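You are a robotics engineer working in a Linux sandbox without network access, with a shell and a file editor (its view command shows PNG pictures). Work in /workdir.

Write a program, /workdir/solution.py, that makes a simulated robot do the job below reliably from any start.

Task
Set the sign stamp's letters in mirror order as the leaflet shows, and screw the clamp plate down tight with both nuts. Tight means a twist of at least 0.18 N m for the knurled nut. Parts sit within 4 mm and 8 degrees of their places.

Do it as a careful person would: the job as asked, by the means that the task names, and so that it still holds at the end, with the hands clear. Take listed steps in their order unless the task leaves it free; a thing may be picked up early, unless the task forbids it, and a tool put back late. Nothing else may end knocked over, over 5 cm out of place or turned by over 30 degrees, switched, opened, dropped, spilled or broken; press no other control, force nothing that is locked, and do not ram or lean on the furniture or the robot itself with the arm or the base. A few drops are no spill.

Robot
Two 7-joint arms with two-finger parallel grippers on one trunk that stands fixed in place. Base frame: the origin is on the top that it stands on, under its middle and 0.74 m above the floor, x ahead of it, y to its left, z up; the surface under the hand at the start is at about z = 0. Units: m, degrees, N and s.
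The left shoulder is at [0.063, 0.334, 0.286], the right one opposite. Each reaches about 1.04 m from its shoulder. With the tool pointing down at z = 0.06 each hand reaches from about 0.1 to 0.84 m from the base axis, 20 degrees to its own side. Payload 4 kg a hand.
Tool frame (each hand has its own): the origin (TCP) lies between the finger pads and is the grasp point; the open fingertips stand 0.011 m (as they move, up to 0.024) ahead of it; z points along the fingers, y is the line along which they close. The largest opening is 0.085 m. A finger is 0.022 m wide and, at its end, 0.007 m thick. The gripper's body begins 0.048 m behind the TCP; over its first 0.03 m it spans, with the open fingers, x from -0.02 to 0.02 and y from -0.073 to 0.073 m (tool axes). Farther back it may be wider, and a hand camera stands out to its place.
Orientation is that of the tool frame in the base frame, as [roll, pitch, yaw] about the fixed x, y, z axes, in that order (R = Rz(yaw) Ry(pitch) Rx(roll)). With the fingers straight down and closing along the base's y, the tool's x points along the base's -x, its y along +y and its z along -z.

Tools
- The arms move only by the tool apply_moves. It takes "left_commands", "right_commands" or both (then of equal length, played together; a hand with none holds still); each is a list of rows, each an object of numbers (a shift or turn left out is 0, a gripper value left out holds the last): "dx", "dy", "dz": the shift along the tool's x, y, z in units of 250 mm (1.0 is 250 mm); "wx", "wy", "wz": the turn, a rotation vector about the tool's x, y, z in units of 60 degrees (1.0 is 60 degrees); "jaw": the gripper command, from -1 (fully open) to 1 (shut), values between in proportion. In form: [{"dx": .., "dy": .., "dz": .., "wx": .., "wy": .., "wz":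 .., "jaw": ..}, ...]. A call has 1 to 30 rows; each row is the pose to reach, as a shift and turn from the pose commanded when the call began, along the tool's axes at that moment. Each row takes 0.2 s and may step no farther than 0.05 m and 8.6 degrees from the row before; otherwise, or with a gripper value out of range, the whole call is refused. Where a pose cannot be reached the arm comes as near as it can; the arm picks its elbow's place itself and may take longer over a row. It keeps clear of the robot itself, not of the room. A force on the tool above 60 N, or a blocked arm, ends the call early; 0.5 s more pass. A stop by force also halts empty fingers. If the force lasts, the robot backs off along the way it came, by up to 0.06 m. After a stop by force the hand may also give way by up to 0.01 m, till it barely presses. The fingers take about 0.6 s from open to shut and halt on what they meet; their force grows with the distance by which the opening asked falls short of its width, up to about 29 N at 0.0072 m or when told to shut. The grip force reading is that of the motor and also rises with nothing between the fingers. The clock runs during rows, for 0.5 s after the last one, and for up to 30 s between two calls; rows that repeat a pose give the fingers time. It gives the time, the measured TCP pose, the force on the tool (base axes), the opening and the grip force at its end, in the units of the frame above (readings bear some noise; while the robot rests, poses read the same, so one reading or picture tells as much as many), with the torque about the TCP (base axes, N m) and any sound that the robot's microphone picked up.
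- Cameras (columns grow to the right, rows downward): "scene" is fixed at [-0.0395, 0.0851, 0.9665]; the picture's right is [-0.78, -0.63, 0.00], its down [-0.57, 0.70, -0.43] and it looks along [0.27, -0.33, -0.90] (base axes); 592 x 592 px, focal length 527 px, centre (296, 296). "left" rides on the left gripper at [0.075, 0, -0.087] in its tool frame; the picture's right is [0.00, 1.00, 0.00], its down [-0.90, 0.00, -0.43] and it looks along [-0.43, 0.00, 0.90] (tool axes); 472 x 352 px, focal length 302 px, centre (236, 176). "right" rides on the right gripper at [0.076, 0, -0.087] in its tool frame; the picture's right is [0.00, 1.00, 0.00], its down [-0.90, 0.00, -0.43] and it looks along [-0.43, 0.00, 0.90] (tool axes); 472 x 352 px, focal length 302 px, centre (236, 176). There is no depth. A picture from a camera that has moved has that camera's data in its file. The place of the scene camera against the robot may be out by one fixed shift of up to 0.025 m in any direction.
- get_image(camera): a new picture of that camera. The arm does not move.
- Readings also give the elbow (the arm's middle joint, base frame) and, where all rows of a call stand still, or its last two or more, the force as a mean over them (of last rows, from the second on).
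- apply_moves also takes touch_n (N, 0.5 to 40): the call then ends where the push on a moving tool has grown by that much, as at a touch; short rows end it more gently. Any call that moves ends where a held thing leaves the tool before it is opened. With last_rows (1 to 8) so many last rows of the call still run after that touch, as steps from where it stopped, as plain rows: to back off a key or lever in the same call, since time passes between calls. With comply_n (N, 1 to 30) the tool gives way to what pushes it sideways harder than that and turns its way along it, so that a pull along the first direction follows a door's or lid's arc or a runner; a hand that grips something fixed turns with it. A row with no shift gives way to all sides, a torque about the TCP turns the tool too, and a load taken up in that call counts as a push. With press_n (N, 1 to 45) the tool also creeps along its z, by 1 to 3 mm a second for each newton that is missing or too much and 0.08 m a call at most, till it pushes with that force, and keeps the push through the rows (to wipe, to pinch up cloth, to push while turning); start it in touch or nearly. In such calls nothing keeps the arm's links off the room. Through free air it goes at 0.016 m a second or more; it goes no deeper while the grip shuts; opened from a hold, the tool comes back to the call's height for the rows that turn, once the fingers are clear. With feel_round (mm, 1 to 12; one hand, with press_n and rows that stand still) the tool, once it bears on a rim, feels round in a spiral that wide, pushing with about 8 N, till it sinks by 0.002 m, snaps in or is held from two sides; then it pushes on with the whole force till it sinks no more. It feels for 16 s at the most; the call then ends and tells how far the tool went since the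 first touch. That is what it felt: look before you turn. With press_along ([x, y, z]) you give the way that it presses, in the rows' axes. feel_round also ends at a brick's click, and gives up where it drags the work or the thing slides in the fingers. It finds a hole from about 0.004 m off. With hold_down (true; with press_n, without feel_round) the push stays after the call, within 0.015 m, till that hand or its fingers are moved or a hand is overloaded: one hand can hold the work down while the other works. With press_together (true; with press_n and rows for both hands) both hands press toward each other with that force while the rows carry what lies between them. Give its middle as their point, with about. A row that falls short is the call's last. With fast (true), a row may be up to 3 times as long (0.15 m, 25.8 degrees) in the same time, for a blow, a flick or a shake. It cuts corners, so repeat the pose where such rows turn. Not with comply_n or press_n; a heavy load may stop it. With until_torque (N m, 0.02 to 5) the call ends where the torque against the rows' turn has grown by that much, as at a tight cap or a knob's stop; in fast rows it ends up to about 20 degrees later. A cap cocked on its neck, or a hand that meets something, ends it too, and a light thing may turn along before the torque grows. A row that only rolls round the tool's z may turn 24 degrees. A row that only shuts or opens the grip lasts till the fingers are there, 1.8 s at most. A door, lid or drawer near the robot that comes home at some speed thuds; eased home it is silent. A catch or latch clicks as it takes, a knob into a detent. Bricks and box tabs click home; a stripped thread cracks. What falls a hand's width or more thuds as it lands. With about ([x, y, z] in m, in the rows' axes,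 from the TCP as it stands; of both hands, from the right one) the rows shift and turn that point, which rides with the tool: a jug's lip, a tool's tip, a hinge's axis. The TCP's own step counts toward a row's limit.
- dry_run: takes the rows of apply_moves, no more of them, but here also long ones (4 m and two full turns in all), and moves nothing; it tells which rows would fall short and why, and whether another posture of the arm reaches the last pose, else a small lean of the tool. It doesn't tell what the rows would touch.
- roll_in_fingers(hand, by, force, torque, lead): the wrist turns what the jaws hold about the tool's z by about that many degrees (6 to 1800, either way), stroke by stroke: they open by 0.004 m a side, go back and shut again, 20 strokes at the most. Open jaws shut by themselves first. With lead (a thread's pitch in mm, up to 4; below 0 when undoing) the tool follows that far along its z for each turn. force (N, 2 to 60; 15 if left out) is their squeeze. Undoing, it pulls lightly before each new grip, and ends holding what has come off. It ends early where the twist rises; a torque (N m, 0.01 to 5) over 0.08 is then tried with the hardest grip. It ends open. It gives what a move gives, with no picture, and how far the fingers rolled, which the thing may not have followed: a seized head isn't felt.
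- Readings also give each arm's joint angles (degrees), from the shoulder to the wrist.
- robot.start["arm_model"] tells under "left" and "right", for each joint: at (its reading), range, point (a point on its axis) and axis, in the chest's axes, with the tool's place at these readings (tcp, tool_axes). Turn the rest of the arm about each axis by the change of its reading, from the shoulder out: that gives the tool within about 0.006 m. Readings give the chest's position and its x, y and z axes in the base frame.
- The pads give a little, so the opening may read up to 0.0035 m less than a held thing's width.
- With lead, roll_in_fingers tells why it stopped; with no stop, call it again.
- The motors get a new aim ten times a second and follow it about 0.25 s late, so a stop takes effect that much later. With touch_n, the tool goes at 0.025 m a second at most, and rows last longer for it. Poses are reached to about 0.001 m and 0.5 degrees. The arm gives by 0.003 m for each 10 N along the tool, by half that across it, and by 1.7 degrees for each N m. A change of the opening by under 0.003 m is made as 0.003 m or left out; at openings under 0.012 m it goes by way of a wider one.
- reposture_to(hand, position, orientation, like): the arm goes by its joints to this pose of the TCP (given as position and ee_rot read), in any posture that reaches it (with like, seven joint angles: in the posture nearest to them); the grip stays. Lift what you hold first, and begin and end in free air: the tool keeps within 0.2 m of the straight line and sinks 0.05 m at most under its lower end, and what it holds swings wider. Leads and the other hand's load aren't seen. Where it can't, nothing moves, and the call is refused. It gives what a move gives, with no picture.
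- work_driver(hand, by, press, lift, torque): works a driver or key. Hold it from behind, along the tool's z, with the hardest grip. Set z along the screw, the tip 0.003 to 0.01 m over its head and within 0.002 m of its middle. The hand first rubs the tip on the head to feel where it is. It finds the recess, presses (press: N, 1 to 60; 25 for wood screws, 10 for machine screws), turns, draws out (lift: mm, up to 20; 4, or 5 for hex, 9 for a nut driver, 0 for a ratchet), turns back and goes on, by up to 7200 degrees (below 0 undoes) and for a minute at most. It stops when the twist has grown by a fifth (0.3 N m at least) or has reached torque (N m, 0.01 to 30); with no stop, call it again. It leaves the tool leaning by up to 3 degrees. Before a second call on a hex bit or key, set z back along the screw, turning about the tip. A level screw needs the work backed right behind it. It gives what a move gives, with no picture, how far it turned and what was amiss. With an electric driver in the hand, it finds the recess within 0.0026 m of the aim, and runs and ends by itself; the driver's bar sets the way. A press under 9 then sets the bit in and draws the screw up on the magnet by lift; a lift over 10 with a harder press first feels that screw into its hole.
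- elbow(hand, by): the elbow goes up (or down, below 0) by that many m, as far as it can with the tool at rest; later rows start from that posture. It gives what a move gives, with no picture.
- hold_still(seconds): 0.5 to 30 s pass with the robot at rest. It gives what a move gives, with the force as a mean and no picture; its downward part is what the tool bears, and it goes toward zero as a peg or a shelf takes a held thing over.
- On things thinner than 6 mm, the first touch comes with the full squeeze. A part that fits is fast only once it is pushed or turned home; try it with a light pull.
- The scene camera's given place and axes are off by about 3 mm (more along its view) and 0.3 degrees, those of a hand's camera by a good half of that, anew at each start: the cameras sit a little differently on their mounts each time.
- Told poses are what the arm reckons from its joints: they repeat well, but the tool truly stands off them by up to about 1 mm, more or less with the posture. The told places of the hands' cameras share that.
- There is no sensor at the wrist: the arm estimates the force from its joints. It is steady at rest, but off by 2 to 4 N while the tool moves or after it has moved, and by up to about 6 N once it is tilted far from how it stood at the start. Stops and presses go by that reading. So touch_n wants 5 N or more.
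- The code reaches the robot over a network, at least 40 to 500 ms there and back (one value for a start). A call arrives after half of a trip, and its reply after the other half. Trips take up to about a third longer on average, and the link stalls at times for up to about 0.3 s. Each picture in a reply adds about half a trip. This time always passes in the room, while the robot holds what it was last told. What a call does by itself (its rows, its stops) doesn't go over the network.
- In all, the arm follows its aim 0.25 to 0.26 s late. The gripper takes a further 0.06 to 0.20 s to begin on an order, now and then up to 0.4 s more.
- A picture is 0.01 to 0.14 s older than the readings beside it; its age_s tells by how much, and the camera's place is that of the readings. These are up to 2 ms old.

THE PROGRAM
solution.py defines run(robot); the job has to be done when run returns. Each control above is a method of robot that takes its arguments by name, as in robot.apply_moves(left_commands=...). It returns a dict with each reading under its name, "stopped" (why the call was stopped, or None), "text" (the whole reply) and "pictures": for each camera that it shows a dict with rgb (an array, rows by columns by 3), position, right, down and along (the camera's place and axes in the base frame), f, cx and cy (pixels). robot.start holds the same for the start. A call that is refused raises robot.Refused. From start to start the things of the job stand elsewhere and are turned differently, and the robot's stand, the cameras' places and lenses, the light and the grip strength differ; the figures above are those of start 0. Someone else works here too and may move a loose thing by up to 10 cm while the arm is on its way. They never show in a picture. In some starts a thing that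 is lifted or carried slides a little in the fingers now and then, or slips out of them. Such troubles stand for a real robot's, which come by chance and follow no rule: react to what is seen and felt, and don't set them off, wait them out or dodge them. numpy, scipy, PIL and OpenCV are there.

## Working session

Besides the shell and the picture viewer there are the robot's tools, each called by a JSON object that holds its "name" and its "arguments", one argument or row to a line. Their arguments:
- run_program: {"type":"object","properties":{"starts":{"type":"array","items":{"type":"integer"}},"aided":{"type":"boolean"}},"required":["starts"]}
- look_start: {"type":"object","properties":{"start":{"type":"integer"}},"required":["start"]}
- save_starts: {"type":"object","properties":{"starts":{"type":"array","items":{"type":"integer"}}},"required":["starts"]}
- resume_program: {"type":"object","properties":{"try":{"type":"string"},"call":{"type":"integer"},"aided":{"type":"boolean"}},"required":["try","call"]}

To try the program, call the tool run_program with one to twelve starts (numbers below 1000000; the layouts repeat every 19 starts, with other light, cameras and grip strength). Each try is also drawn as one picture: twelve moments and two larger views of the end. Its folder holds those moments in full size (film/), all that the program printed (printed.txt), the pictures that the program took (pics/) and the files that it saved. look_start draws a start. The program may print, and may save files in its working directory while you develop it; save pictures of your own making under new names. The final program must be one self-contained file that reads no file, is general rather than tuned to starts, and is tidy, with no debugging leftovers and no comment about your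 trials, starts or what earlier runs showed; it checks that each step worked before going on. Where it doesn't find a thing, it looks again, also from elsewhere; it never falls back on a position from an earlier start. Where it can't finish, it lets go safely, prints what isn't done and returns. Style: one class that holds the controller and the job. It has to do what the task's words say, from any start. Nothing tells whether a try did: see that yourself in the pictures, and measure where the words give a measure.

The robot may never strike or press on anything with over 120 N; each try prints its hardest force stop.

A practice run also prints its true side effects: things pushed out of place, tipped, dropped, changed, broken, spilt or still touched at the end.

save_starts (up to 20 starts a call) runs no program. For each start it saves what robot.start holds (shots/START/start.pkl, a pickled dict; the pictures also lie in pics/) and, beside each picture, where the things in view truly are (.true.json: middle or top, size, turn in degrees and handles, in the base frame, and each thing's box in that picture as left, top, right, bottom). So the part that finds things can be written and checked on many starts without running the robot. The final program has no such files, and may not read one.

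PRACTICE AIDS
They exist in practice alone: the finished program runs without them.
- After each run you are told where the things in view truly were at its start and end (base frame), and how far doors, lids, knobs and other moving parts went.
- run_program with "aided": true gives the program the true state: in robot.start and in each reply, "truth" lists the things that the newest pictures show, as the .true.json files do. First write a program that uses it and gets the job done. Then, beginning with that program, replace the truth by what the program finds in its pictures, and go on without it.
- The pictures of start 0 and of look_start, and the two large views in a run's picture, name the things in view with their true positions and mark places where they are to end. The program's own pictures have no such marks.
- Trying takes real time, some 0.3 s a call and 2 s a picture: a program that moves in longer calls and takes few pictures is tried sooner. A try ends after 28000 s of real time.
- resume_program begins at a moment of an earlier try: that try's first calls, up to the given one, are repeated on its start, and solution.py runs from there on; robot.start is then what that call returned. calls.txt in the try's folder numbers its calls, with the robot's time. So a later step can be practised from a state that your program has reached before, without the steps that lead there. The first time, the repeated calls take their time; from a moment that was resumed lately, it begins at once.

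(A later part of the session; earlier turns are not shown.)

View /workdir/dev/a.png

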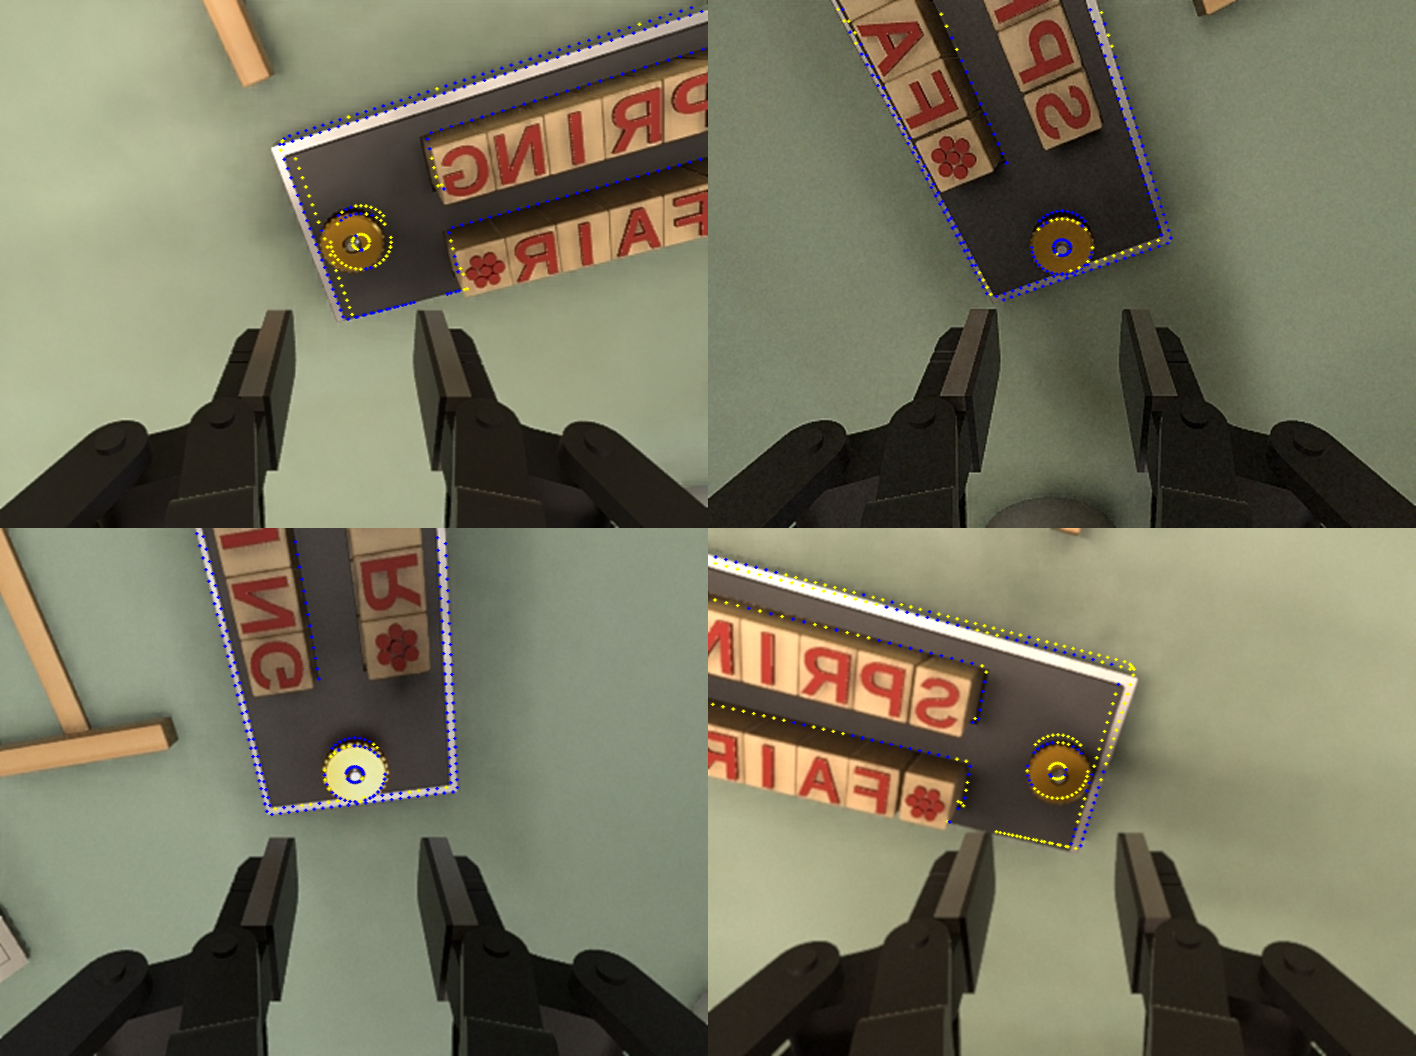

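```bash
cd /workdir && wc -l src/*.py && cat src/00_head.py src/10_control.py
```

```text
  195 src/00_head.py
  111 src/10_control.py
  235 src/20_plan.py
  199 src/30_look.py
  230 src/35_find.py
  149 src/37_track.py
  178 src/40_grasp.py
  220 src/50_job.py
 1517 total
"""Sets the letters of a sign stamp in mirror order and screws the clamp plate down with both nuts.

Lengths are in metres and angles in degrees. A pose is a 4 x 4 matrix. The frame of a part has its
origin in the middle of its underside; on the bed and on a stamp, x runs along the row of letters
and y towards their heads.
"""
import contextlib
import itertools
from types import SimpleNamespace

import cv2
import numpy as np
from numpy.linalg import inv, norm
from scipy import ndimage
from scipy.spatial.transform import Rotation


def turn(axis, degrees):
    """Poses that turn about the x, y or z axis."""
    angle = np.radians(np.asarray(degrees, float))
    i, j = {"x": (1, 2), "y": (2, 0), "z": (0, 1)}[axis]
    pose = np.tile(np.eye(4), angle.shape + (1, 1))
    pose[..., i, i] = pose[..., j, j] = np.cos(angle)
    pose[..., j, i], pose[..., i, j] = np.sin(angle), -np.sin(angle)
    return pose


def shift(x=0.0, y=0.0, z=0.0):
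    pose = np.eye(4)
    pose[:3, 3] = x, y, z
    return pose


def flat(x, y, yaw, z=0.0):
    return shift(x, y, z) @ turn("z", yaw)


def from_vector(vector):
    """The pose with this shift and this rotation vector."""
    pose = shift(*vector[:3])
    pose[:3, :3] = Rotation.from_rotvec(np.radians(vector[3:])).as_matrix()
    return pose


def to_vector(pose):
    spin = np.degrees(Rotation.from_matrix(pose[..., :3, :3]).as_rotvec())
    return np.concatenate([pose[..., :3, 3], spin], axis=-1)


def carry(pose, points):
    """Points given in the frame of a pose (or of many), told in the frame around it."""
    return np.asarray(points, float) @ np.swapaxes(pose[..., :3, :3], -1, -2) + pose[..., None, :3, 3]


def yaw_of(pose):
    return np.degrees(np.arctan2(pose[1, 0], pose[0, 0]))


def lean_of(pose):
    """How far the z axis stands off the vertical."""
    return np.degrees(np.arccos(np.clip(pose[2, 2], -1, 1)))


def apart(first, second):
    """The level distance between two poses."""
    return norm(first[:2, 3] - second[:2, 3])


def wrap(degrees):
    return (degrees + 180) % 360 - 180


def unit(vector):
    return vector / (norm(vector) + 1e-12)


def level(distance, degrees):
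    """The spread, in six freedoms, of a thing that can only slide and turn on a level top."""
    return [distance, distance, 0, 0, 0, degrees]


def oblong(length, width, y=0.0):
    return np.array([(-1, -1), (1, -1), (1, 1), (-1, 1)]) * [length / 2, width / 2] + [0, y]


def circle(radius, count):
    return radius * turn("z", np.arange(count) * 360 / count)[:, :2, 0]


def corners_of(boxes):
    return np.array([carry(pose, np.array(list(itertools.product((-1, 1), repeat=3))) * half) for pose, half in boxes])


def box(x, y, z):
    """A box from its three spans, as its pose and its half sizes."""
    spans = np.array([x, y, z], float)
    return shift(*spans.mean(axis=1)), abs(spans[:, 1] - spans[:, 0]) / 2


# What the leaflet shows, from left to right as seen from above; the upper row comes first.
ROWS = ((0.021, ("G", "N", "I", "R", "P", "S")), (-0.021, ("daisy", "R", "I", "A", "F", "daisy")))
SAME_UPSIDE_DOWN = ("I", "N", "daisy")

# The parts.
STAMP_WIDTH, STAMP_DEPTH, STAMP_BODY, STAMP_TOP = 0.0196, 0.022, 0.035, 0.037
FOOT_DEPTH, FOOT_TOP = 0.030, 0.007
BED_LENGTH, BED_WIDTH, BED_TOP = 0.244, 0.090, 0.0184
POCKET_LENGTH, POCKET_WIDTH, POCKET_FLOOR, PITCH = 0.1214, 0.031, 0.012, 0.020
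STUD_X, STUD_RADIUS, STUD_TOP = 0.100, 0.003, 0.037
PLATE_LENGTH, PLATE_WIDTH, PLATE_THICK = 0.232, 0.082, 0.006
WINDOW_LENGTH, WINDOW_WIDTH, HOLE_RADIUS = 0.126, 0.024, 0.0035
PLATE_ON_REST, PLATE_ON_BED = 0.014, POCKET_FLOOR + FOOT_TOP
NUT_RADIUS, NUT_THICK, NUT_BORE, KNURL = 0.013, 0.010, 0.0036, 45.0
NUT_SEAT = PLATE_ON_BED + PLATE_THICK
LEAFLET_WIDTH, LEAFLET_LENGTH, LEAFLET_LEAN, WALL_BEHIND = 0.42, 0.33, 25.0, 0.185


def block(length, width, bottom, top, x=0.0, y=0.0):
    return box((x - length / 2, x + length / 2), (y - width / 2, y + width / 2), (bottom, top))


SOLIDS = {
    "stamp": [block(STAMP_WIDTH, FOOT_DEPTH, 0, FOOT_TOP), block(STAMP_WIDTH, STAMP_DEPTH, 0, STAMP_TOP)],
    "nut": [(turn("z", a) @ shift(z=NUT_THICK / 2), np.array([0.012, 0.005, NUT_THICK / 2])) for a in (0, 45, 90, 135)],
    "bed": [block(BED_LENGTH, BED_WIDTH, 0, BED_TOP)] + [block(0.006, 0.006, 0, STUD_TOP, x) for x in (-STUD_X, STUD_X)],
    "plate": [block(PLATE_LENGTH, PLATE_WIDTH, 0, PLATE_THICK)],
    "rest": [block(0.012, 0.09, 0, PLATE_ON_REST, x) for x in (-0.078, 0.078)] + [block(0.168, 0.014, 0, PLATE_ON_REST)],
    "leaflet": [(turn("x", -LEAFLET_LEAN) @ shift(0, 0.04, LEAFLET_LENGTH / 2),
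                 np.array([LEAFLET_WIDTH / 2 + 0.04, 0.04, LEAFLET_LENGTH / 2])),
                box((-1, 1), (WALL_BEHIND, WALL_BEHIND + 0.3), (0, 1.5))],
}

OPAQUE = {
    "stamp": [block(STAMP_WIDTH, FOOT_DEPTH, 0, FOOT_TOP), block(STAMP_WIDTH, STAMP_DEPTH, 0, STAMP_BODY)],
    "nut": [(pose, half - 0.0005) for pose, half in SOLIDS["nut"]],
    "plate": [block(PLATE_LENGTH, width, 0, PLATE_THICK, 0, y) for width, y in ((0.008, -0.037), (0.018, 0), (0.008, 0.037))]
    + [block(0.053, PLATE_WIDTH, 0, PLATE_THICK, x) for x in (-0.0895, 0.0895)],
}
GLYPH_BOX = block(0.016, 0.018, STAMP_BODY, STAMP_TOP)
MIDDLE = {"stamp": 0.018, "nut": NUT_THICK / 2, "plate": PLATE_THICK / 2}

# The ways in which a small part can lie, each with the turn about the vertical after which it looks the same.
LIES = {"stamp": [(np.eye(4), 180), (turn("y", 90), 360), (turn("x", 98), 360), (turn("x", 180), 180)],
        "nut": [(np.eye(4), 1), (turn("x", 90), 180)]}

# How the large parts are sought: the height of the map, the colours that speak for them, and weighted oblongs (length, width, y).
PATTERNS = {
    "bed": (BED_TOP, {"bright": 1, "dark": 0.4}, [(2, BED_LENGTH, BED_WIDTH, 0), (-1, BED_LENGTH + 0.036, BED_WIDTH + 0.03, 0)]),
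    "plate": (PLATE_ON_REST + PLATE_THICK, {"dark": 1, "bright": 0.3},
              [(2, PLATE_LENGTH, PLATE_WIDTH, 0), (-1, PLATE_LENGTH + 0.036, PLATE_WIDTH + 0.03, 0)]
              + [(-2, WINDOW_LENGTH, WINDOW_WIDTH, y) for y, _ in ROWS]),
    "leaflet": (0.0, {"paper": 1}, [(2, LEAFLET_WIDTH, 0.016, 0.008), (-1, LEAFLET_WIDTH + 0.04, 0.036, -0.002)]),
}

# The outlines of the raised glyphs as seen from above, as x, y pairs in tenths of a millimetre.
GLYPHS = {
    "A": ["-20 89 -79 -89 -45 -89 -31 -44 31 -44 45 -89 79 -89 20 89",
          "22 -16 -22 -16 0 55"],
    "F": ["-65 89 -65 60 28 60 28 5 -62 5 -62 -24 28 -24 28 -89 64 -89 64 89"],
    "G": ["12 88 -22 89 -44 82 -64 68 -74 46 -44 36 -36 50 -22 58 6 60 28 50 41 32 46 0 42 -26 26 -51 6 -60 -22 -58 "
          "-46 -45 -46 -24 -9 -24 -9 4 -80 4 -79 -60 -58 -76 -28 -88 2 -90 34 -82 56 -66 73 -38 79 -4 76 26 66 54 52 71 "
          "36 82"],
    "I": ["-18 -89 18 -89 18 89 -18 89"],
    "N": ["-75 -89 -38 -89 43 40 43 -89 75 -89 75 89 38 89 -43 -40 -43 89 -75 89"],
    "P": ["-58 76 -72 56 -75 28 -68 4 -56 -12 -34 -24 -10 -27 35 -27 35 -89 70 -89 70 89 -16 89 -40 85",
          "35 60 35 3 -16 3 -33 15 -38 33 -31 51 -12 60"],
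    "R": ["78 89 -20 89 -46 82 -62 68 -70 46 -68 20 -54 -4 -34 -17 -77 -89 -38 -89 2 -22 43 -22 43 -89 78 -89",
          "-30 50 -16 59 43 59 43 8 -16 9 -30 20 -34 35"],
    "S": ["-44 82 -62 64 -66 46 -36 42 -20 59 8 62 26 57 33 44 22 29 -36 11 -56 2 -70 -14 -74 -34 -69 -62 -50 -80 "
          "-18 -89 26 -88 54 -76 67 -61 74 -42 44 -36 28 -55 2 -62 -20 -59 -38 -48 -39 -34 -22 -20 28 -6 56 8 67 30 "
          "66 54 56 70 38 83 10 89 -14 89"],
    "daisy": ["50 -29 69 -22 79 0 69 22 50 29 54 48 40 68 15 71 0 58 -15 71 -40 68 -54 48 -50 29 -69 22 -79 0 -69 -22 "
              "-50 -29 -54 -48 -40 -68 -15 -71 0 -58 15 -71 40 -68 54 -48"],
}
PATCH_STEP = 0.0009  # the size of a pixel in the small pictures by which glyphs are told apart
SHARP = 0.0009  # the size of a pixel on a thing, under which a picture is good enough to take the thing by

# The robot.
SIDE = {"left": 1.0, "right": -1.0}
SHOULDER = {hand: np.array([0.06, 0.33 * side, 0.286]) for hand, side in SIDE.items()}
UPPER_ARM, FOREARM, WRIST_TO_TCP, FULL_OPENING = 0.4208, 0.3143, 0.3095, 0.085
WRIST_REACH, ROLL_RANGE = (0.252, 0.722), 176.0
MAST_BOX = box((-0.09, 0.073), (-0.025, 0.025), (0.06, 0.096))
MAST_RODS = [((0, 0, -0.03), (0, 0, 0.02), 0.05), ((0, 0, 0.02), (0, 0, 0.1), 0.033), ((0, 0, 0.1), (-0.185, 0, 0.7), 0.02)]
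DOWN = turn("x", 180)  # the tool points down, with its camera on the +x side
CRUISE, TALLEST = 0.34, 0.3  # the TCP's height in unknown air, and that of the tallest thing on the table
UPRIGHT = 0.309  # the wrist's distance from the arm's base at which, at that height, the upper arm stands upright
HOVER = {"stamp": 0.06, "nut": 0.07, "plate": 0.1}  # how far back a hand stands to look at a thing before taking it
NUT_OPENING, STROKE = 0.035, 112.5  # the opening between strokes on a nut, and the turn of one stroke
TOUCH = 6.0  # the push, in N, that counts as a touch
LOOKOUTS = ((-72, 0.22), (-45, 0.36), (-15, 0.36), (25, 0.28), (75, 0.18))  # bearings, outwards from ahead, and distances from an arm's base

# The map of free air.
MAP_CORNER, MAP_SHAPE, MAP_CELL = np.array([-0.2, -0.75, 0.0]), (80, 120, 32), 0.0125
MAP_POINTS = MAP_CORNER + (np.moveaxis(np.indices(MAP_SHAPE), 0, -1) + 0.5) * MAP_CELL


class SignStamp:
    """Drives both arms, finds the parts with the hand cameras and does the job."""

    def __init__(self, robot):
        self.robot = robot
        self.state = robot.start
        self.random, self.numbers = np.random.default_rng(0), itertools.count()
        self.aim = {hand: self.tool(hand) for hand in SIDE}  # the poses last commanded, from which rows count
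        self.doubt = {hand: 1.0 for hand in SIDE}  # the share of the next miss that is put down to an error in the aim
        self.mount = {hand: np.eye(4) for hand in SIDE}  # from each camera's told pose to its true one
        self.table_tint = {}
        self.outlines, self.bank = {}, None
        self.things = []  # each has a kind, a pose and a state: loose, held (with a grip), set (with a place on the bed), fixed or gone
        self.bed = self.plate = self.leaflet = None
        self.held = {hand: None for hand in SIDE}
        self.seen_free = np.zeros(MAP_SHAPE, bool)
        self.explained = np.zeros(MAP_SHAPE[:2], bool)
        self.roomy = [shoulder[:2] + point for shoulder in SHOULDER.values() for point in circle(0.08, 8)]
        self.clutter = None
        self.parked, self.calibrated = set(), set()
        self.barred = []  # hovers that turned out to be of no use
        self.latest = None  # the picture taken since the last move, if any

    # ---------------------------------------------------------------- control

    def tool(self, hand):
        pose = shift(*self.state[hand + "_position"])
        pose[:3, :3] = Rotation.from_euler("xyz", self.state[hand + "_ee_rot"], degrees=True).as_matrix()
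        return pose

    def opening(self, hand):
        return self.state[hand + "_gripper_width"]

    def rows(self, hand, poses):
        """Tool poses as the robot's rows, with turns that run on smoothly past half a circle."""
        steps = to_vector(inv(self.aim[hand]) @ np.asarray(poses))
        for before, spin in zip(steps[:, 3:], steps[1:, 3:]):
            other_way = spin * (1 - 360 / max(norm(spin), 1e-6))
            if norm(other_way - before) < norm(spin - before):
                spin[:] = other_way
        steps /= [0.25] * 3 + [60] * 3
        return [dict(zip(("dx", "dy", "dz", "wx", "wy", "wz"), step.tolist())) for step in steps]

    def play(self, hand, poses, opening=None, **options):
        """Runs the tool through poses; gives the reason if it did not get to the last."""
        self.parked.discard(hand)
        self.latest = None
        for first in range(0, len(poses), 30):
            part = poses[first:first + 30]
            rows = self.rows(hand, part)
            if opening is not None:
                rows = [dict(row, jaw=float(np.clip(1 - 2 * opening / FULL_OPENING, -1, 1))) for row in rows]
            self.state = self.robot.apply_moves(**{hand + "_commands": rows}, **options)
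            reason = self.state["stopped"] or next((key for key in self.state if "out of reach" in key), None)
            self.note_aim(hand, part[-1], reason or "press_n" in options, len(part) > 1 and not options and opening != 0)
            if reason:
                return reason
        return None

    def note_aim(self, hand, goal, astray, in_air):
        """Keeps the commanded pose after a move. It is taken from the readings after a stop, and drawn towards them in free air."""
        miss, share = to_vector(inv(goal) @ self.tool(hand)), 0.0
        if astray or norm(miss[:3]) > 0.006 or norm(miss[3:]) > 3:
            share = self.doubt[hand] = 1.0
        elif in_air:
            share, self.doubt[hand] = self.doubt[hand], max(self.doubt[hand] / 2, 0.3)
        self.aim[hand] = goal @ from_vector(miss * share)

    @staticmethod
    def line(start, goal, stride):
        vector = to_vector(inv(start) @ goal)
        count = int(max(norm(vector[:3]) / stride, norm(vector[3:]) / 7)) + 1
        return np.array([start @ from_vector(vector * (k + 1) / count) for k in range(count)])

    def straight(self, hand, goal, stride=0.025, **options):
        return self.play(hand, self.line(self.aim[hand], goal, stride), **options)

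    def lift(self, hand, height, **options):
        return self.straight(hand, shift(z=height) @ self.aim[hand], **options)

    def set_jaw(self, hand, opening):
        self.play(hand, [self.aim[hand]], opening)

    def can_follow(self, hand, poses):
        """Asks the robot whether its arm gets through these poses."""
        picks = np.unique(np.linspace(0, len(poses) - 1, 30).round().astype(int))
        try:
            reply = self.robot.dry_run(**{hand + "_commands": self.rows(hand, np.asarray(poses)[picks])})
        except self.robot.Refused:
            return False
        return not any("fall short" in key for key in reply)

    def reposture(self, hand, pose):
        """Goes by the joints to a pose where the tool stands already, with the elbow straight up."""
        orientation = Rotation.from_matrix(pose[:3, :3]).as_euler("xyz", degrees=True)
        try:
            self.state = self.robot.reposture_to(hand=hand, position=pose[:3, 3].tolist(), orientation=orientation.tolist(),
                                                 like=self.joints_for(hand, pose).tolist())
        except self.robot.Refused:
            return False
        self.note_aim(hand, pose, True, False)
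        return not self.state["stopped"]

    def raise_elbow(self, hand, allowed):
        """Puts the elbow up again if it has strayed sideways by more than allowed."""
        bearing = self.to_polar(hand, self.tool(hand))[0]
        if abs((self.state[hand + "_elbow"] - SHOULDER[hand]) @ turn("z", bearing)[:3, 1]) > allowed:
            with contextlib.suppress(self.robot.Refused):
                self.state = self.robot.elbow(hand=hand, by=0.3)
```

```bash
cd /workdir && cat src/20_plan.py src/30_look.py
```

```text
    # ---------------------------------------------------------------- reach and clearance

    @staticmethod
    def joints_for(hand, pose):
        """The joint angles that give a tool pose with the elbow straight up."""
        mirror = np.diag([1, SIDE[hand], 1, 1])
        pose = mirror @ pose @ mirror
        x, y, z = pose[:3, 3] - WRIST_TO_TCP * pose[:3, 2] - SHOULDER["left"]
        bend = np.arccos(np.clip((x * x + y * y + z * z - UPPER_ARM ** 2 - FOREARM ** 2) / (2 * UPPER_ARM * FOREARM), -1, 1))
        pitch = np.arctan2(np.hypot(x, y), z) - np.arctan2(FOREARM * np.sin(bend), UPPER_ARM + FOREARM * np.cos(bend))
        swing, pitch, bend = np.degrees([np.arctan2(y, x), pitch, bend])
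        wrist = turn("y", -pitch - bend) @ turn("z", -swing) @ pose @ turn("z", 180)
        twist = (np.degrees(np.arctan2(wrist[1, 2], wrist[0, 2])) + 90) % 180 - 90
        wrist = turn("z", -twist) @ wrist
        nod, roll = np.degrees([np.arctan2(wrist[0, 2], wrist[2, 2]), np.arctan2(wrist[1, 0], wrist[1, 1])])
        return np.array([-swing, pitch, 0, bend, twist, nod, roll])

    @staticmethod
    def to_polar(hand, pose):
        """A tool pose as the wrist's bearing and distance from the arm's base, the height, the roll and two leans."""
        x, y, _ = pose[:3, 3] - WRIST_TO_TCP * pose[:3, 2] - SHOULDER[hand]
        bearing = np.degrees(np.arctan2(y, x))
        local = turn("z", -bearing) @ pose @ DOWN
        axis = np.cross([0, 0, 1], local[:3, 2])
        lean = axis / max(norm(axis), 1e-9) * lean_of(local)
        roll = yaw_of(from_vector(np.r_[0, 0, 0, -lean]) @ local)
        return np.array([bearing, np.hypot(x, y), pose[2, 3], roll, lean[0], lean[1]])

    @staticmethod
    def from_polar(hand, polar):
        bearing, radius, height, roll = np.moveaxis(np.atleast_2d(polar)[:, :4], 1, 0)
        lean = np.tile(np.eye(4), (len(roll), 1, 1))
        lean[:, :3, :3] = Rotation.from_rotvec(np.radians(np.c_[np.atleast_2d(polar)[:, 4:], 0 * roll])).as_matrix()
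        swing = turn("z", bearing)
        poses = swing @ lean @ turn("z", roll) @ DOWN
        poses[:, :3, 3] = SHOULDER[hand] + radius[:, None] * swing[:, :3, 0] + WRIST_TO_TCP * poses[:, :3, 2]
        poses[:, 2, 3] = height
        return poses

    @staticmethod
    def in_reach(hand, poses):
        distance = norm(poses[:, :3, 3] - WRIST_TO_TCP * poses[:, :3, 2] - SHOULDER[hand], axis=1)
        return bool(np.all((distance > WRIST_REACH[0]) & (distance < WRIST_REACH[1])))

    def attainable(self, hand, poses):
        """Whether the arm's joints allow a short straight move through these poses."""
        if not self.in_reach(hand, poses):
            return False
        joints = self.joints_for(hand, poses[-1])
        return abs(joints[0]) < 150 and abs(joints[5]) < 112 and abs(self.to_polar(hand, poses[-1])[3]) < ROLL_RANGE

    @staticmethod
    def fingertip(opening):
        """How far the fingertips stand ahead of the TCP."""
        return 0.011 + np.sqrt(0.057 ** 2 - (min(opening, FULL_OPENING) / 2 - 0.0046) ** 2) - 0.043

    def hand_balls(self, opening):
        """Balls (x, y, z, radius) in the tool frame that together cover the hand."""
        tip, inner = self.fingertip(opening), opening / 2
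        balls = [(0, 0, -0.066, 0.024), (0, 0, -0.1, 0.04), (0, 0, -0.13, 0.042), (0.05, 0, -0.115, 0.018), (0.079, 0, -0.1, 0.023)]
        balls += [(0, 0, z, 0.048) for z in (-0.17, -0.21, -0.25, -0.29)]
        balls += [(0.056, y, -0.17, 0.027) for y in (-0.026, 0, 0.026)]
        for side in (-1, 1):
            balls += [(x, side * (inner + 0.0035), tip - 0.004, 0.004) for x in (-0.007, 0, 0.007)]
            balls += [(x, side * (inner + 0.005), tip - z, 0.006) for x in (-0.005, 0.005) for z in (0.013, 0.024)]
            balls += [(x, side * (inner + 0.009), tip - 0.037, 0.01) for x in (-0.005, 0.005)]
            balls += [(x, side * (inner + 0.018), tip - 0.055, 0.014) for x in (-0.006, 0.006)]
            balls += [(0, side * (0.4 * inner + 0.04), -0.062, 0.016), (0, side * 0.052, -0.088, 0.016)]
        return np.array(balls)

    @staticmethod
    def load_balls(kind, grip):
        if kind == "stamp":
            balls = [(x, y, 0.005, 0.006) for x in (-0.005, 0.005) for y in (-0.01, 0.01)] + [(0, 0, z, 0.013) for z in (0.015, 0.026)]
        elif kind == "nut":
            balls = [(0.008 * np.cos(a), 0.008 * np.sin(a), 0.005, 0.005) for a in np.arange(6) * np.pi / 3]
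        else:
            balls = [(x, y, 0.008, 0.008) for x in np.linspace(-0.108, 0.108, 12) for y in (-0.033, -0.011, 0.011, 0.033)]
        balls = np.array(balls)
        return np.c_[carry(grip, balls[:, :3]), balls[:, 3]]

    def pose_of(self, thing):
        if thing.state == "held":
            return self.tool(thing.hand) @ thing.grip
        return self.bed.pose @ thing.place if thing.state == "set" else thing.pose

    def solids(self, things):
        return [(self.pose_of(thing) @ pose, half) for thing in things for pose, half in SOLIDS[thing.kind]]

    def rods(self, hand, moving):
        """The mast, both arm bases and the other arm, as rods with round ends; for a later move, only a parked arm counts."""
        rods = list(MAST_RODS)
        for shoulder in SHOULDER.values():
            rods += [(shoulder * [1, 1, 0], shoulder, 0.054), (shoulder - [0, 0, 0.02], shoulder, 0.08)]
        other = self.other(hand)
        if moving or other in self.parked:
            pose, elbow = self.tool(other), self.state[other + "_elbow"]
            wrist = pose[:3, 3] - WRIST_TO_TCP * pose[:3, 2]
            rods += [(SHOULDER[other], elbow, 0.065), (elbow, wrist, 0.065), (wrist, pose[:3, 3] - 0.06 * pose[:3, 2], 0.095)]
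        return rods

    @staticmethod
    def other(hand):
        return "left" if hand == "right" else "right"

    def gaps(self, hand, poses, balls, ignore=(), moving=False):
        """For each tool pose, the least gap between the balls and everything known to stand about.

        Unrecognised clutter is known only by a generous hull, so a slight overlap with it still counts as a small gap.
        """
        points, radii = carry(np.asarray(poses), balls[:, :3]), balls[:, 3]
        low, high = points.min(axis=(0, 1)) - 0.09, points.max(axis=(0, 1)) + 0.09
        gap = np.minimum(points[..., 2] - radii + 0.012, 0.04)
        about = [thing for thing in self.things if thing.state not in ("held", "gone") and not any(thing is one for one in ignore)]
        for pose, half in self.solids(about) + [MAST_BOX]:
            if norm(np.clip(pose[:3, 3], low, high) - pose[:3, 3]) < norm(half):
                beyond = abs((points - pose[:3, 3]) @ pose[:3, :3]) - half
                gap = np.minimum(gap, norm(np.maximum(beyond, 0), axis=-1) + np.minimum(beyond.max(axis=-1), 0) - radii)
        for start, end, radius in self.rods(hand, moving):
            offset, axis = points - start, np.subtract(end, start)
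            along = np.clip(offset @ axis / (axis @ axis), 0, 1)
            gap = np.minimum(gap, norm(offset - along[..., None] * axis, axis=-1) - radius - radii)
        if self.clutter is not None:
            cells = np.moveaxis((points - MAP_CORNER) / MAP_CELL - 0.5, -1, 0)
            free = ndimage.map_coordinates(self.clutter, cells, order=1, mode="nearest") - radii
            gap = np.minimum(gap, np.maximum(free, 0.003 + 0.06 * free))
        return gap.min(axis=1)

    # ---------------------------------------------------------------- travel

    def sweep(self, hand, stops):
        """Poses, one a row, that swing about the arm's base through stops in polar form."""
        poses = []
        for start, end in zip(stops, stops[1:]):
            probe = self.from_polar(hand, np.linspace(start, end, 9))
            steps = to_vector(inv(probe[:-1]) @ probe[1:])
            count = int(8 * max(norm(steps[:, :3], axis=1).max() / 0.044, norm(steps[:, 3:], axis=1).max() / 8.0)) + 1
            poses.extend(self.from_polar(hand, np.linspace(start, end, count + 1)[1:]))
        return np.array(poses)

    def routes(self, hand, goal, opening):
        """Ways to the goal that keep the hand and its load clear, the shorter and safer first."""
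        here, load = self.tool(hand), self.held[hand]
        start, end = self.to_polar(hand, here), self.to_polar(hand, goal)
        wound = -SIDE[hand] * self.state[hand + "_joint angles"][6]
        if abs(start[3]) > 140 and abs(wound) > 60 and start[3] * wound < 0:
            start[3] += 360 * np.sign(wound)
        balls = np.vstack([self.hand_balls(width) for width in {self.opening(hand), opening or self.opening(hand)}]
                          + ([self.load_balls(load.kind, load.grip)] if load else []))
        ends = self.gaps(hand, [here, goal], balls, moving=True) - 0.002
        detours = [[start, end]]
        for size in np.linspace(0.15, 1, 90):
            vias = np.array([start, end]) + np.sort(self.random.uniform(-0.6, 0.6, 2)).clip(0)[::-1, None] * np.array([end - start, start - end])
            vias += size * self.random.uniform(-1, 1, (2, 6)) * [18, 0.14, 0, 50, 0, 0]
            vias[:, 2] += size * self.random.uniform(0, 0.25)
            vias[:, 3] = vias[:, 3].clip(-ROLL_RANGE, ROLL_RANGE)
            vias[:, 4:] *= self.random.uniform(1 - size, 1)
            detours.append([start, *vias, end])
        tight = []
        for stops in detours:
            poses = self.sweep(hand, stops)
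            if self.in_reach(hand, poses[len(poses) // 8:]):
                probes = np.concatenate([poses, (poses + np.concatenate([[here], poses[:-1]])) / 2])
                gaps = self.gaps(hand, probes, balls, moving=True)
                wanted = [gap + 0.1 * norm(probes[:, :3, 3] - pose[:3, 3], axis=1) for gap, pose in zip(ends, (here, goal))]
                lack = (np.min(wanted, axis=0).clip(max=0.011) - gaps).max()
                if lack <= 0:
                    yield poses
                elif gaps.min() > min(0.001, *ends):
                    tight.append((lack, poses))
        yield from (poses for _, poses in sorted(tight, key=lambda way: way[0]))

    def cramped(self, hand):
        """Whether a straying elbow might meet the wall behind the leaflet."""
        return self.leaflet is None or WALL_BEHIND - carry(inv(self.leaflet.pose), [SHOULDER[hand]])[0, 1] < UPPER_ARM + 0.03

    def travel(self, hand, goal, opening=None, onward=None):
        """Takes the hand through free air to the goal, provided that it could go straight on from there to onward."""
        if self.other(hand) not in self.parked:
            self.park(self.other(hand))
        return self.fly(hand, goal, opening, onward)

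    def fly(self, hand, goal, opening=None, onward=None):
        wound = onward is not None and abs(self.state[hand + "_joint angles"][2]) > 80
        poses = None if wound else self.route(hand, goal, opening, onward)
        if poses is None:
            load = self.held[hand]
            self.unwind(hand)
            if load and not self.holds(hand):
                return False
            poses = self.route(hand, goal, opening, onward)
        return poses is not None and self.follow(hand, poses, opening)

    def route(self, hand, goal, opening=None, onward=None):
        """A clear way to the goal that the arm can follow, if there is one."""
        self.raise_elbow(hand, 0.06 if self.cramped(hand) else 0.2)
        for poses in itertools.islice(self.routes(hand, goal, opening), 2):
            if self.can_follow(hand, poses if onward is None else [*poses, onward]):
                return poses
        return None

    def follow(self, hand, poses, opening=None):
        """Runs along a route leg by leg, and puts the elbow up again between the legs."""
        allowed, leg = (0.06, 7) if self.cramped(hand) else (0.2, 29)
        for first in range(0, len(poses), leg):
            if self.play(hand, [*poses[first:first + leg], poses[first:first + leg][-1]], opening):
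                return False
            self.raise_elbow(hand, allowed)
        return True

    def high_poses(self, hand, bearings, radii):
        """The few roomiest of these poses in the high air, the earlier named first."""
        roll, balls = np.clip(self.to_polar(hand, self.tool(hand))[3], -100, 100), self.hand_balls(FULL_OPENING)
        poses = [self.from_polar(hand, [bearing, radius, CRUISE, spin, 0, 0])[0]
                 for bearing in bearings for radius in radii for spin in (roll, 0, 100, -100)]
        return sorted(poses, key=lambda pose: -min(self.gaps(hand, [pose], balls)[0], 0.02))[:6]

    def unwind(self, hand):
        """Takes the hand to where the upper arm stands upright; there the shoulder can turn back without moving the rest."""
        bearing = self.to_polar(hand, self.tool(hand))[0]
        for pose in self.high_poses(hand, bearing + np.array([0, 25, -25, 50, -50]), [UPRIGHT]):
            poses = self.route(hand, pose)
            if poses is not None:
                if self.follow(hand, poses):
                    self.raise_elbow(hand, 0.02)
                    self.reposture(hand, pose)
                return

    def park(self, hand):
        """Stands a hand high on its own side, out of the other's way."""
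        for pose in self.high_poses(hand, SIDE[hand] * np.array([45, 70, 100, 15, -15]), [UPRIGHT, 0.17]):
            if self.fly(hand, pose):
                break
        self.parked.add(hand)

    # ---------------------------------------------------------------- pictures

    def look(self, camera):
        self.latest = self.view_of(camera, self.robot.get_image(camera=camera)["pictures"][camera])
        return self.latest

    def view_of(self, camera, picture):
        """A picture with its camera's data and its pixels sorted by colour, judged against the green of the table."""
        told = shift(*picture["position"])
        told[:3, :3] = Rotation.from_matrix(np.transpose([picture["right"], picture["down"], picture["along"]])).as_matrix()
        rgb = np.asarray(picture["rgb"], np.float32)
        red, green, blue = np.moveaxis(np.log(cv2.GaussianBlur(rgb, (0, 0), 0.8) + 4), -1, 0)
        warm, cool = red - green, blue - green
        lit = (green > 4.2) & (np.maximum(red, green) < 5.45)
        self.learn_tint(camera, warm[lit], cool[lit])
        tint = self.table_tint.get(camera, (0, -0.03, -0.18))
        warm, cool = warm - tint[1], cool - tint[2]
        table = (warm > -0.07) & (warm + 0.4 * abs(cool) < 0.085) & (cool < 0.07) & (green > 3.3)
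        light = green - (np.percentile(green[table], 70) if table.mean() > 0.03 else 4.95)
        grey = (cool > 0.045) & (warm < 0.22) & (warm > -0.03)
        r, g, b = np.moveaxis(rgb * np.exp([-tint[1], 0, -tint[2]]).astype(np.float32), -1, 0)
        view = SimpleNamespace(
            number=next(self.numbers), camera=camera, told=told, focal=picture["f"], centre=np.array([picture["cx"], picture["cy"]]), size=rgb.shape[1::-1],
            table=table, bright=grey & (light > -0.38), dark=grey & (light < -0.25),
            paper=(warm > 0.1) & (warm < 0.25) & (cool > -0.09) & (cool < 0.08) & (light > -0.45),
            wood=(warm > 0.13) & (warm < 0.42) & (cool < -0.07) & (cool > -0.48),
            brass=(warm > -0.05) & (warm < 0.75) & (cool < -0.12 - 1.35 * np.clip(warm, 0.05, 0.35)),
            glare=(light > 0.28) & (green > 5.3),
            redness=np.clip((r - 1.3 * g - 0.5 * np.maximum(0.7 * g - b, 0)) / (r + 12), 0, 0.5),
            signal=np.dstack([(r + g + b) / 3, 1.6 * (r - g), 0.9 * (g - b)]), fingers=[])
        if camera in SIDE:
            view.tool, opening = self.tool(camera), self.opening(camera)
            tip = self.fingertip(opening)
            for side in (-1, 1):
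                near = side * opening / 2
                parts = [box((-0.012, 0.012), (near - side * 0.0005, near + side * 0.011), (tip - 0.04, tip + 0.001)),
                         box((-0.016, 0.016), (near + side * 0.003, near + side * 0.024), (tip - 0.06, tip - 0.032)),
                         box((-0.021, 0.021), (near * 0.5 + side * 0.004, side * 0.075), (-0.1, tip - 0.05))]
                view.fingers += [(view.tool @ pose, half) for pose, half in parts]
        return view

    def learn_tint(self, camera, warm, cool):
        """Takes the greenest common colour of a camera's pictures as that of the table."""
        counts = ndimage.uniform_filter(np.histogram2d(warm, cool, 45, [(-0.3, 0.15), (-0.45, 0.0)])[0], 3) * 9
        peaks = np.argwhere((counts == ndimage.maximum_filter(counts, 7)) & (counts > 3000))
        if len(peaks):
            i, j = peaks[0]
            near = (abs(warm + 0.295 - 0.01 * i) < 0.03) & (abs(cool + 0.445 - 0.01 * j) < 0.04)
            found, known = (near.sum(), np.median(warm[near]), np.median(cool[near])), self.table_tint.get(camera)
            if known is None or found[1] < known[1] - 0.05 or (found[0] > known[0] and found[1] < known[1] + 0.05):
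                self.table_tint[camera] = found

    def eye(self, view):
        return view.told @ self.mount.get(view.camera, np.eye(4))

    def project(self, view, points, eye=None):
        eye = self.eye(view) if eye is None else eye
        local = (np.asarray(points) - eye[:3, 3]) @ eye[:3, :3]
        return view.centre + view.focal * local[..., :2] / np.maximum(local[..., 2:], 1e-4)

    def on_level(self, view, pixel, height):
        """Where the ray through a pixel meets a level plane."""
        eye = self.eye(view)
        ray = eye[:3, :3] @ np.r_[(np.asarray(pixel) - view.centre) / view.focal, 1]
        return eye[:3, 3] + ray * (height - eye[2, 3]) / min(ray[2], -1e-3)

    def pixel_size(self, view, point):
        return norm(self.eye(view)[:3, 3] - point) / view.focal

    @staticmethod
    def sample(layer, pixels, smooth=cv2.INTER_LINEAR):
        """The values of a picture layer at rows and columns of pixel places; zero outside it."""
        places = np.clip(pixels - 0.5, -9, 9999).astype(np.float32)
        return cv2.remap(layer.astype(np.float32, copy=False), places[..., 0], places[..., 1], smooth)

    def in_sight(self, view, points, boxes=(), border=3):
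        """Which points lie inside the picture and behind neither the fingers nor these boxes."""
        pixels, eye = self.project(view, points), self.eye(view)[:3, 3]
        seen = np.all((pixels > border) & (pixels < np.subtract(view.size, border)), axis=-1)
        for pose, half in (*view.fingers, *boxes):
            start, ray = (points - pose[:3, 3]) @ pose[:3, :3], (eye - points) @ pose[:3, :3] + 1e-9
            near, far = (1e-4 - half - start) / ray, (half - 1e-4 - start) / ray
            seen &= np.minimum(near, far).max(axis=-1).clip(min=0) >= np.maximum(near, far).min(axis=-1).clip(max=1)
        return seen

    # ---------------------------------------------------------------- fitting a part's edges

    @staticmethod
    def prism(corners, bottom, top, spacing, role="solid"):
        """Points on the edges of an upright prism, whose corners run with the solid on their left.

        A row holds the point, the edge's direction, the normals of the two faces that meet there, the offset to the
        edge across the wall, and a role: 1 for a pocket, whose rim shows only above a wall in sight, 2 for a glyph.
        """
        corners, up, mark = np.array(corners, float), np.array([0, 0, 1.0]), {"pocket": 1, "glyph": 2}.get(role, 0)
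        sides = np.c_[np.roll(corners, -1, axis=0) - corners, np.zeros(len(corners))]
        along = sides / norm(sides, axis=1, keepdims=True)
        outward, rows = np.cross(along, up), []
        for k, corner in enumerate(corners):
            count = max(int(norm(sides[k]) / spacing), 1)
            for point in np.r_[corner, 0] + sides[k] * (np.arange(count)[:, None] + 0.5) / count:
                rows.append(np.r_[point + top * up, along[k], outward[k], up, (bottom - top) * up, mark])
                if role != "rim":
                    rows.append(np.r_[point + bottom * up, along[k], outward[k], -up, (top - bottom) * up, mark])
            if role == "solid" and len(corners) == 4:
                for height in np.arange(bottom + spacing, top - spacing / 2, spacing):
                    rows.append(np.r_[corner, height, up, outward[k], outward[k - 1], 0, 0, 0, mark])
        return np.array(rows)

    def outline(self, kind, glyph=None):
        """The edge points of a kind of part, in its own frame."""
        if (kind, glyph) not in self.outlines:
            if kind == "stamp":
                foot = self.prism(oblong(STAMP_WIDTH, FOOT_DEPTH), 0, FOOT_TOP, 0.002)
                parts = [foot[(foot[:, 2] < FOOT_TOP) | (abs(foot[:, 1]) > STAMP_DEPTH / 2)]]
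                body = self.prism(oblong(STAMP_WIDTH, STAMP_DEPTH), FOOT_TOP, STAMP_BODY, 0.002)
                parts += [body[body[:, 2] > FOOT_TOP]]
                parts += [self.prism(ring, STAMP_BODY, STAMP_TOP, 0.0015, "glyph") for ring in self.glyph_rings(glyph)]
            elif kind == "nut":
                parts = [self.prism(circle(NUT_RADIUS - 0.0003, 36), 0, NUT_THICK, 1),
                         self.prism(circle(NUT_BORE, 24)[::-1], 0, NUT_THICK, 1, "rim")]
            elif kind == "bed":
                parts = [self.prism(oblong(BED_LENGTH, BED_WIDTH), 0, BED_TOP, 0.004)]
                parts += [self.prism(oblong(POCKET_LENGTH, POCKET_WIDTH, y)[::-1], POCKET_FLOOR, BED_TOP, 0.004, "pocket") for y, _ in ROWS]
            else:
                parts = [self.prism(oblong(PLATE_LENGTH, PLATE_WIDTH), 0, PLATE_THICK, 0.004)]
                parts += [self.prism(oblong(WINDOW_LENGTH, WINDOW_WIDTH, y)[::-1], 0, PLATE_THICK, 0.004, "window") for y, _ in ROWS]
            self.outlines[kind, glyph] = np.vstack(parts)
        return self.outlines[kind, glyph]

    @staticmethod
    def glyph_rings(glyph):
        return [np.array(ring.split(), float).reshape(-1, 2) * 1e-4 for ring in GLYPHS.get(glyph, ())]

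    def match_edges(self, view, edges, pose, reach, boxes):
        """For the edge points in sight: the points, the pixels where the picture shows them, the directions across, and how clearly."""
        ray = carry(inv(pose), [self.eye(view)[:3, 3]]) - edges[:, :3]
        wall, face = (ray * edges[:, 6:9]).sum(axis=1) > 0, (ray * edges[:, 9:12]).sum(axis=1) > 0
        points, role = carry(pose, edges[:, :3]), edges[:, 15]
        pixels = self.project(view, points)
        along = self.project(view, points + 1e-4 * edges[:, 3:6] @ pose[:3, :3].T) - pixels
        along /= norm(along, axis=1, keepdims=True) + 1e-12
        across = along[:, ::-1] * [-1, 1]
        width = abs(((self.project(view, points + edges[:, 12:15] @ pose[:3, :3].T) - pixels) * across).sum(axis=1))
        plain = ~(wall & (width < 2.5) & (edges[:, 14] != 0))
        keep = np.select([role == 2, role == 1], [wall != face, wall & plain], (wall | face) & plain) & self.in_sight(view, points, boxes)
        pixels, along, across, role = pixels[keep], along[keep], across[keep], role[keep]
        if not keep.any():
            return edges[keep, :3], pixels, across, np.zeros(0)
        steps = np.arange(-reach - 1, reach + 1.01, 0.5)
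        places = pixels[:, None] + steps[:, None] * across[:, None]
        profile = sum(self.sample(view.signal, places + k * along[:, None], cv2.INTER_CUBIC) for k in (-0.8, 0, 0.8)) / 3
        slope = profile[:, 2:] - profile[:, :-2]
        slope = np.where(role[:, None] == 2, norm(slope[..., :2], axis=2), norm(slope, axis=2))
        peaks = (slope[:, 1:-1] >= slope[:, :-2]) & (slope[:, 1:-1] > slope[:, 2:])
        merit = peaks * slope[:, 1:-1] * np.exp(-0.7 * (steps[2:-2] / reach) ** 2)
        best, each = merit.argmax(axis=1) + 1, np.arange(len(pixels))
        before, top, after = slope[each, best - 1], slope[each, best], slope[each, best + 1]
        offset = steps[best + 1] + np.clip(0.25 * (before - after) / np.minimum(before - 2 * top + after, -1e-6), -0.5, 0.5)
        clarity = np.clip((top / (3 + 0.04 * profile[each, best + 1, 0]) - 0.6), 0, 1) * (merit.max(axis=1) > 0)
        return edges[keep, :3], pixels + offset[:, None] * across, across, clarity

    def fit(self, views, thing, guess, spread, reaches=(5, 3, 2, 1.5), others=(), calibrate=False, about=None):
        """Moves a part from a guessed pose, by about spread in each of its six freedoms, till its edges lie on those in the views.

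        The freedoms are those of the part's own frame, or of about. With calibrate, the camera's mount is fitted too.
        Gives the pose, the share of edge points that found an edge, and their number.
        """
        edges, camera = self.outline(thing.kind, getattr(thing, "glyph", None)), views[0].camera
        scale = np.r_[np.maximum(spread, 1e-7), [0.003, 0.003, 0.005, 0.3, 0.3, 0.3] * calibrate]
        mount, guessed = self.mount[camera], np.zeros(len(scale))
        about = guess if about is None else about
        seat = inv(about) @ guess

        def posed(values):
            return about @ from_vector(values[:6] * scale[:6]) @ seat

        def errors(values, matches):
            pose, change = posed(values), from_vector(values[6:] * scale[6:]) if calibrate else None
            return np.concatenate([
                ((self.project(view, carry(pose, points), view.told @ mount @ change if calibrate else None) - pixels) * across).sum(axis=1)
                for view, (points, pixels, across, _) in zip(views, matches)])

        for reach in reaches:
            pose = posed(guessed)
            boxes = [*others, *[(pose @ part, half) for part, half in OPAQUE["stamp"] if thing.kind == "stamp"]]
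            matches = [self.match_edges(view, edges, pose, reach, boxes) for view in views]
            clarity = np.concatenate([match[3] for match in matches])
            if len(clarity) < 12:
                return guess, 0.0, len(clarity)
            for tolerance in (0.6 * reach, 0.4 * reach, 0.3 * reach):
                error = errors(guessed, matches)
                slopes = np.array([errors(guessed + step, matches) - error for step in 1e-3 * np.eye(len(scale))]) / 1e-3
                weighted = slopes * clarity / (1 + (error / tolerance) ** 2) ** 2
                guessed -= np.linalg.solve(weighted @ slopes.T + np.eye(len(scale)), weighted @ error + guessed)
            if calibrate:
                self.mount[camera] = mount @ from_vector(guessed[6:] * scale[6:])
        return posed(guessed), float(np.mean(clarity * (abs(errors(guessed, matches)) < 1))), len(clarity)
```

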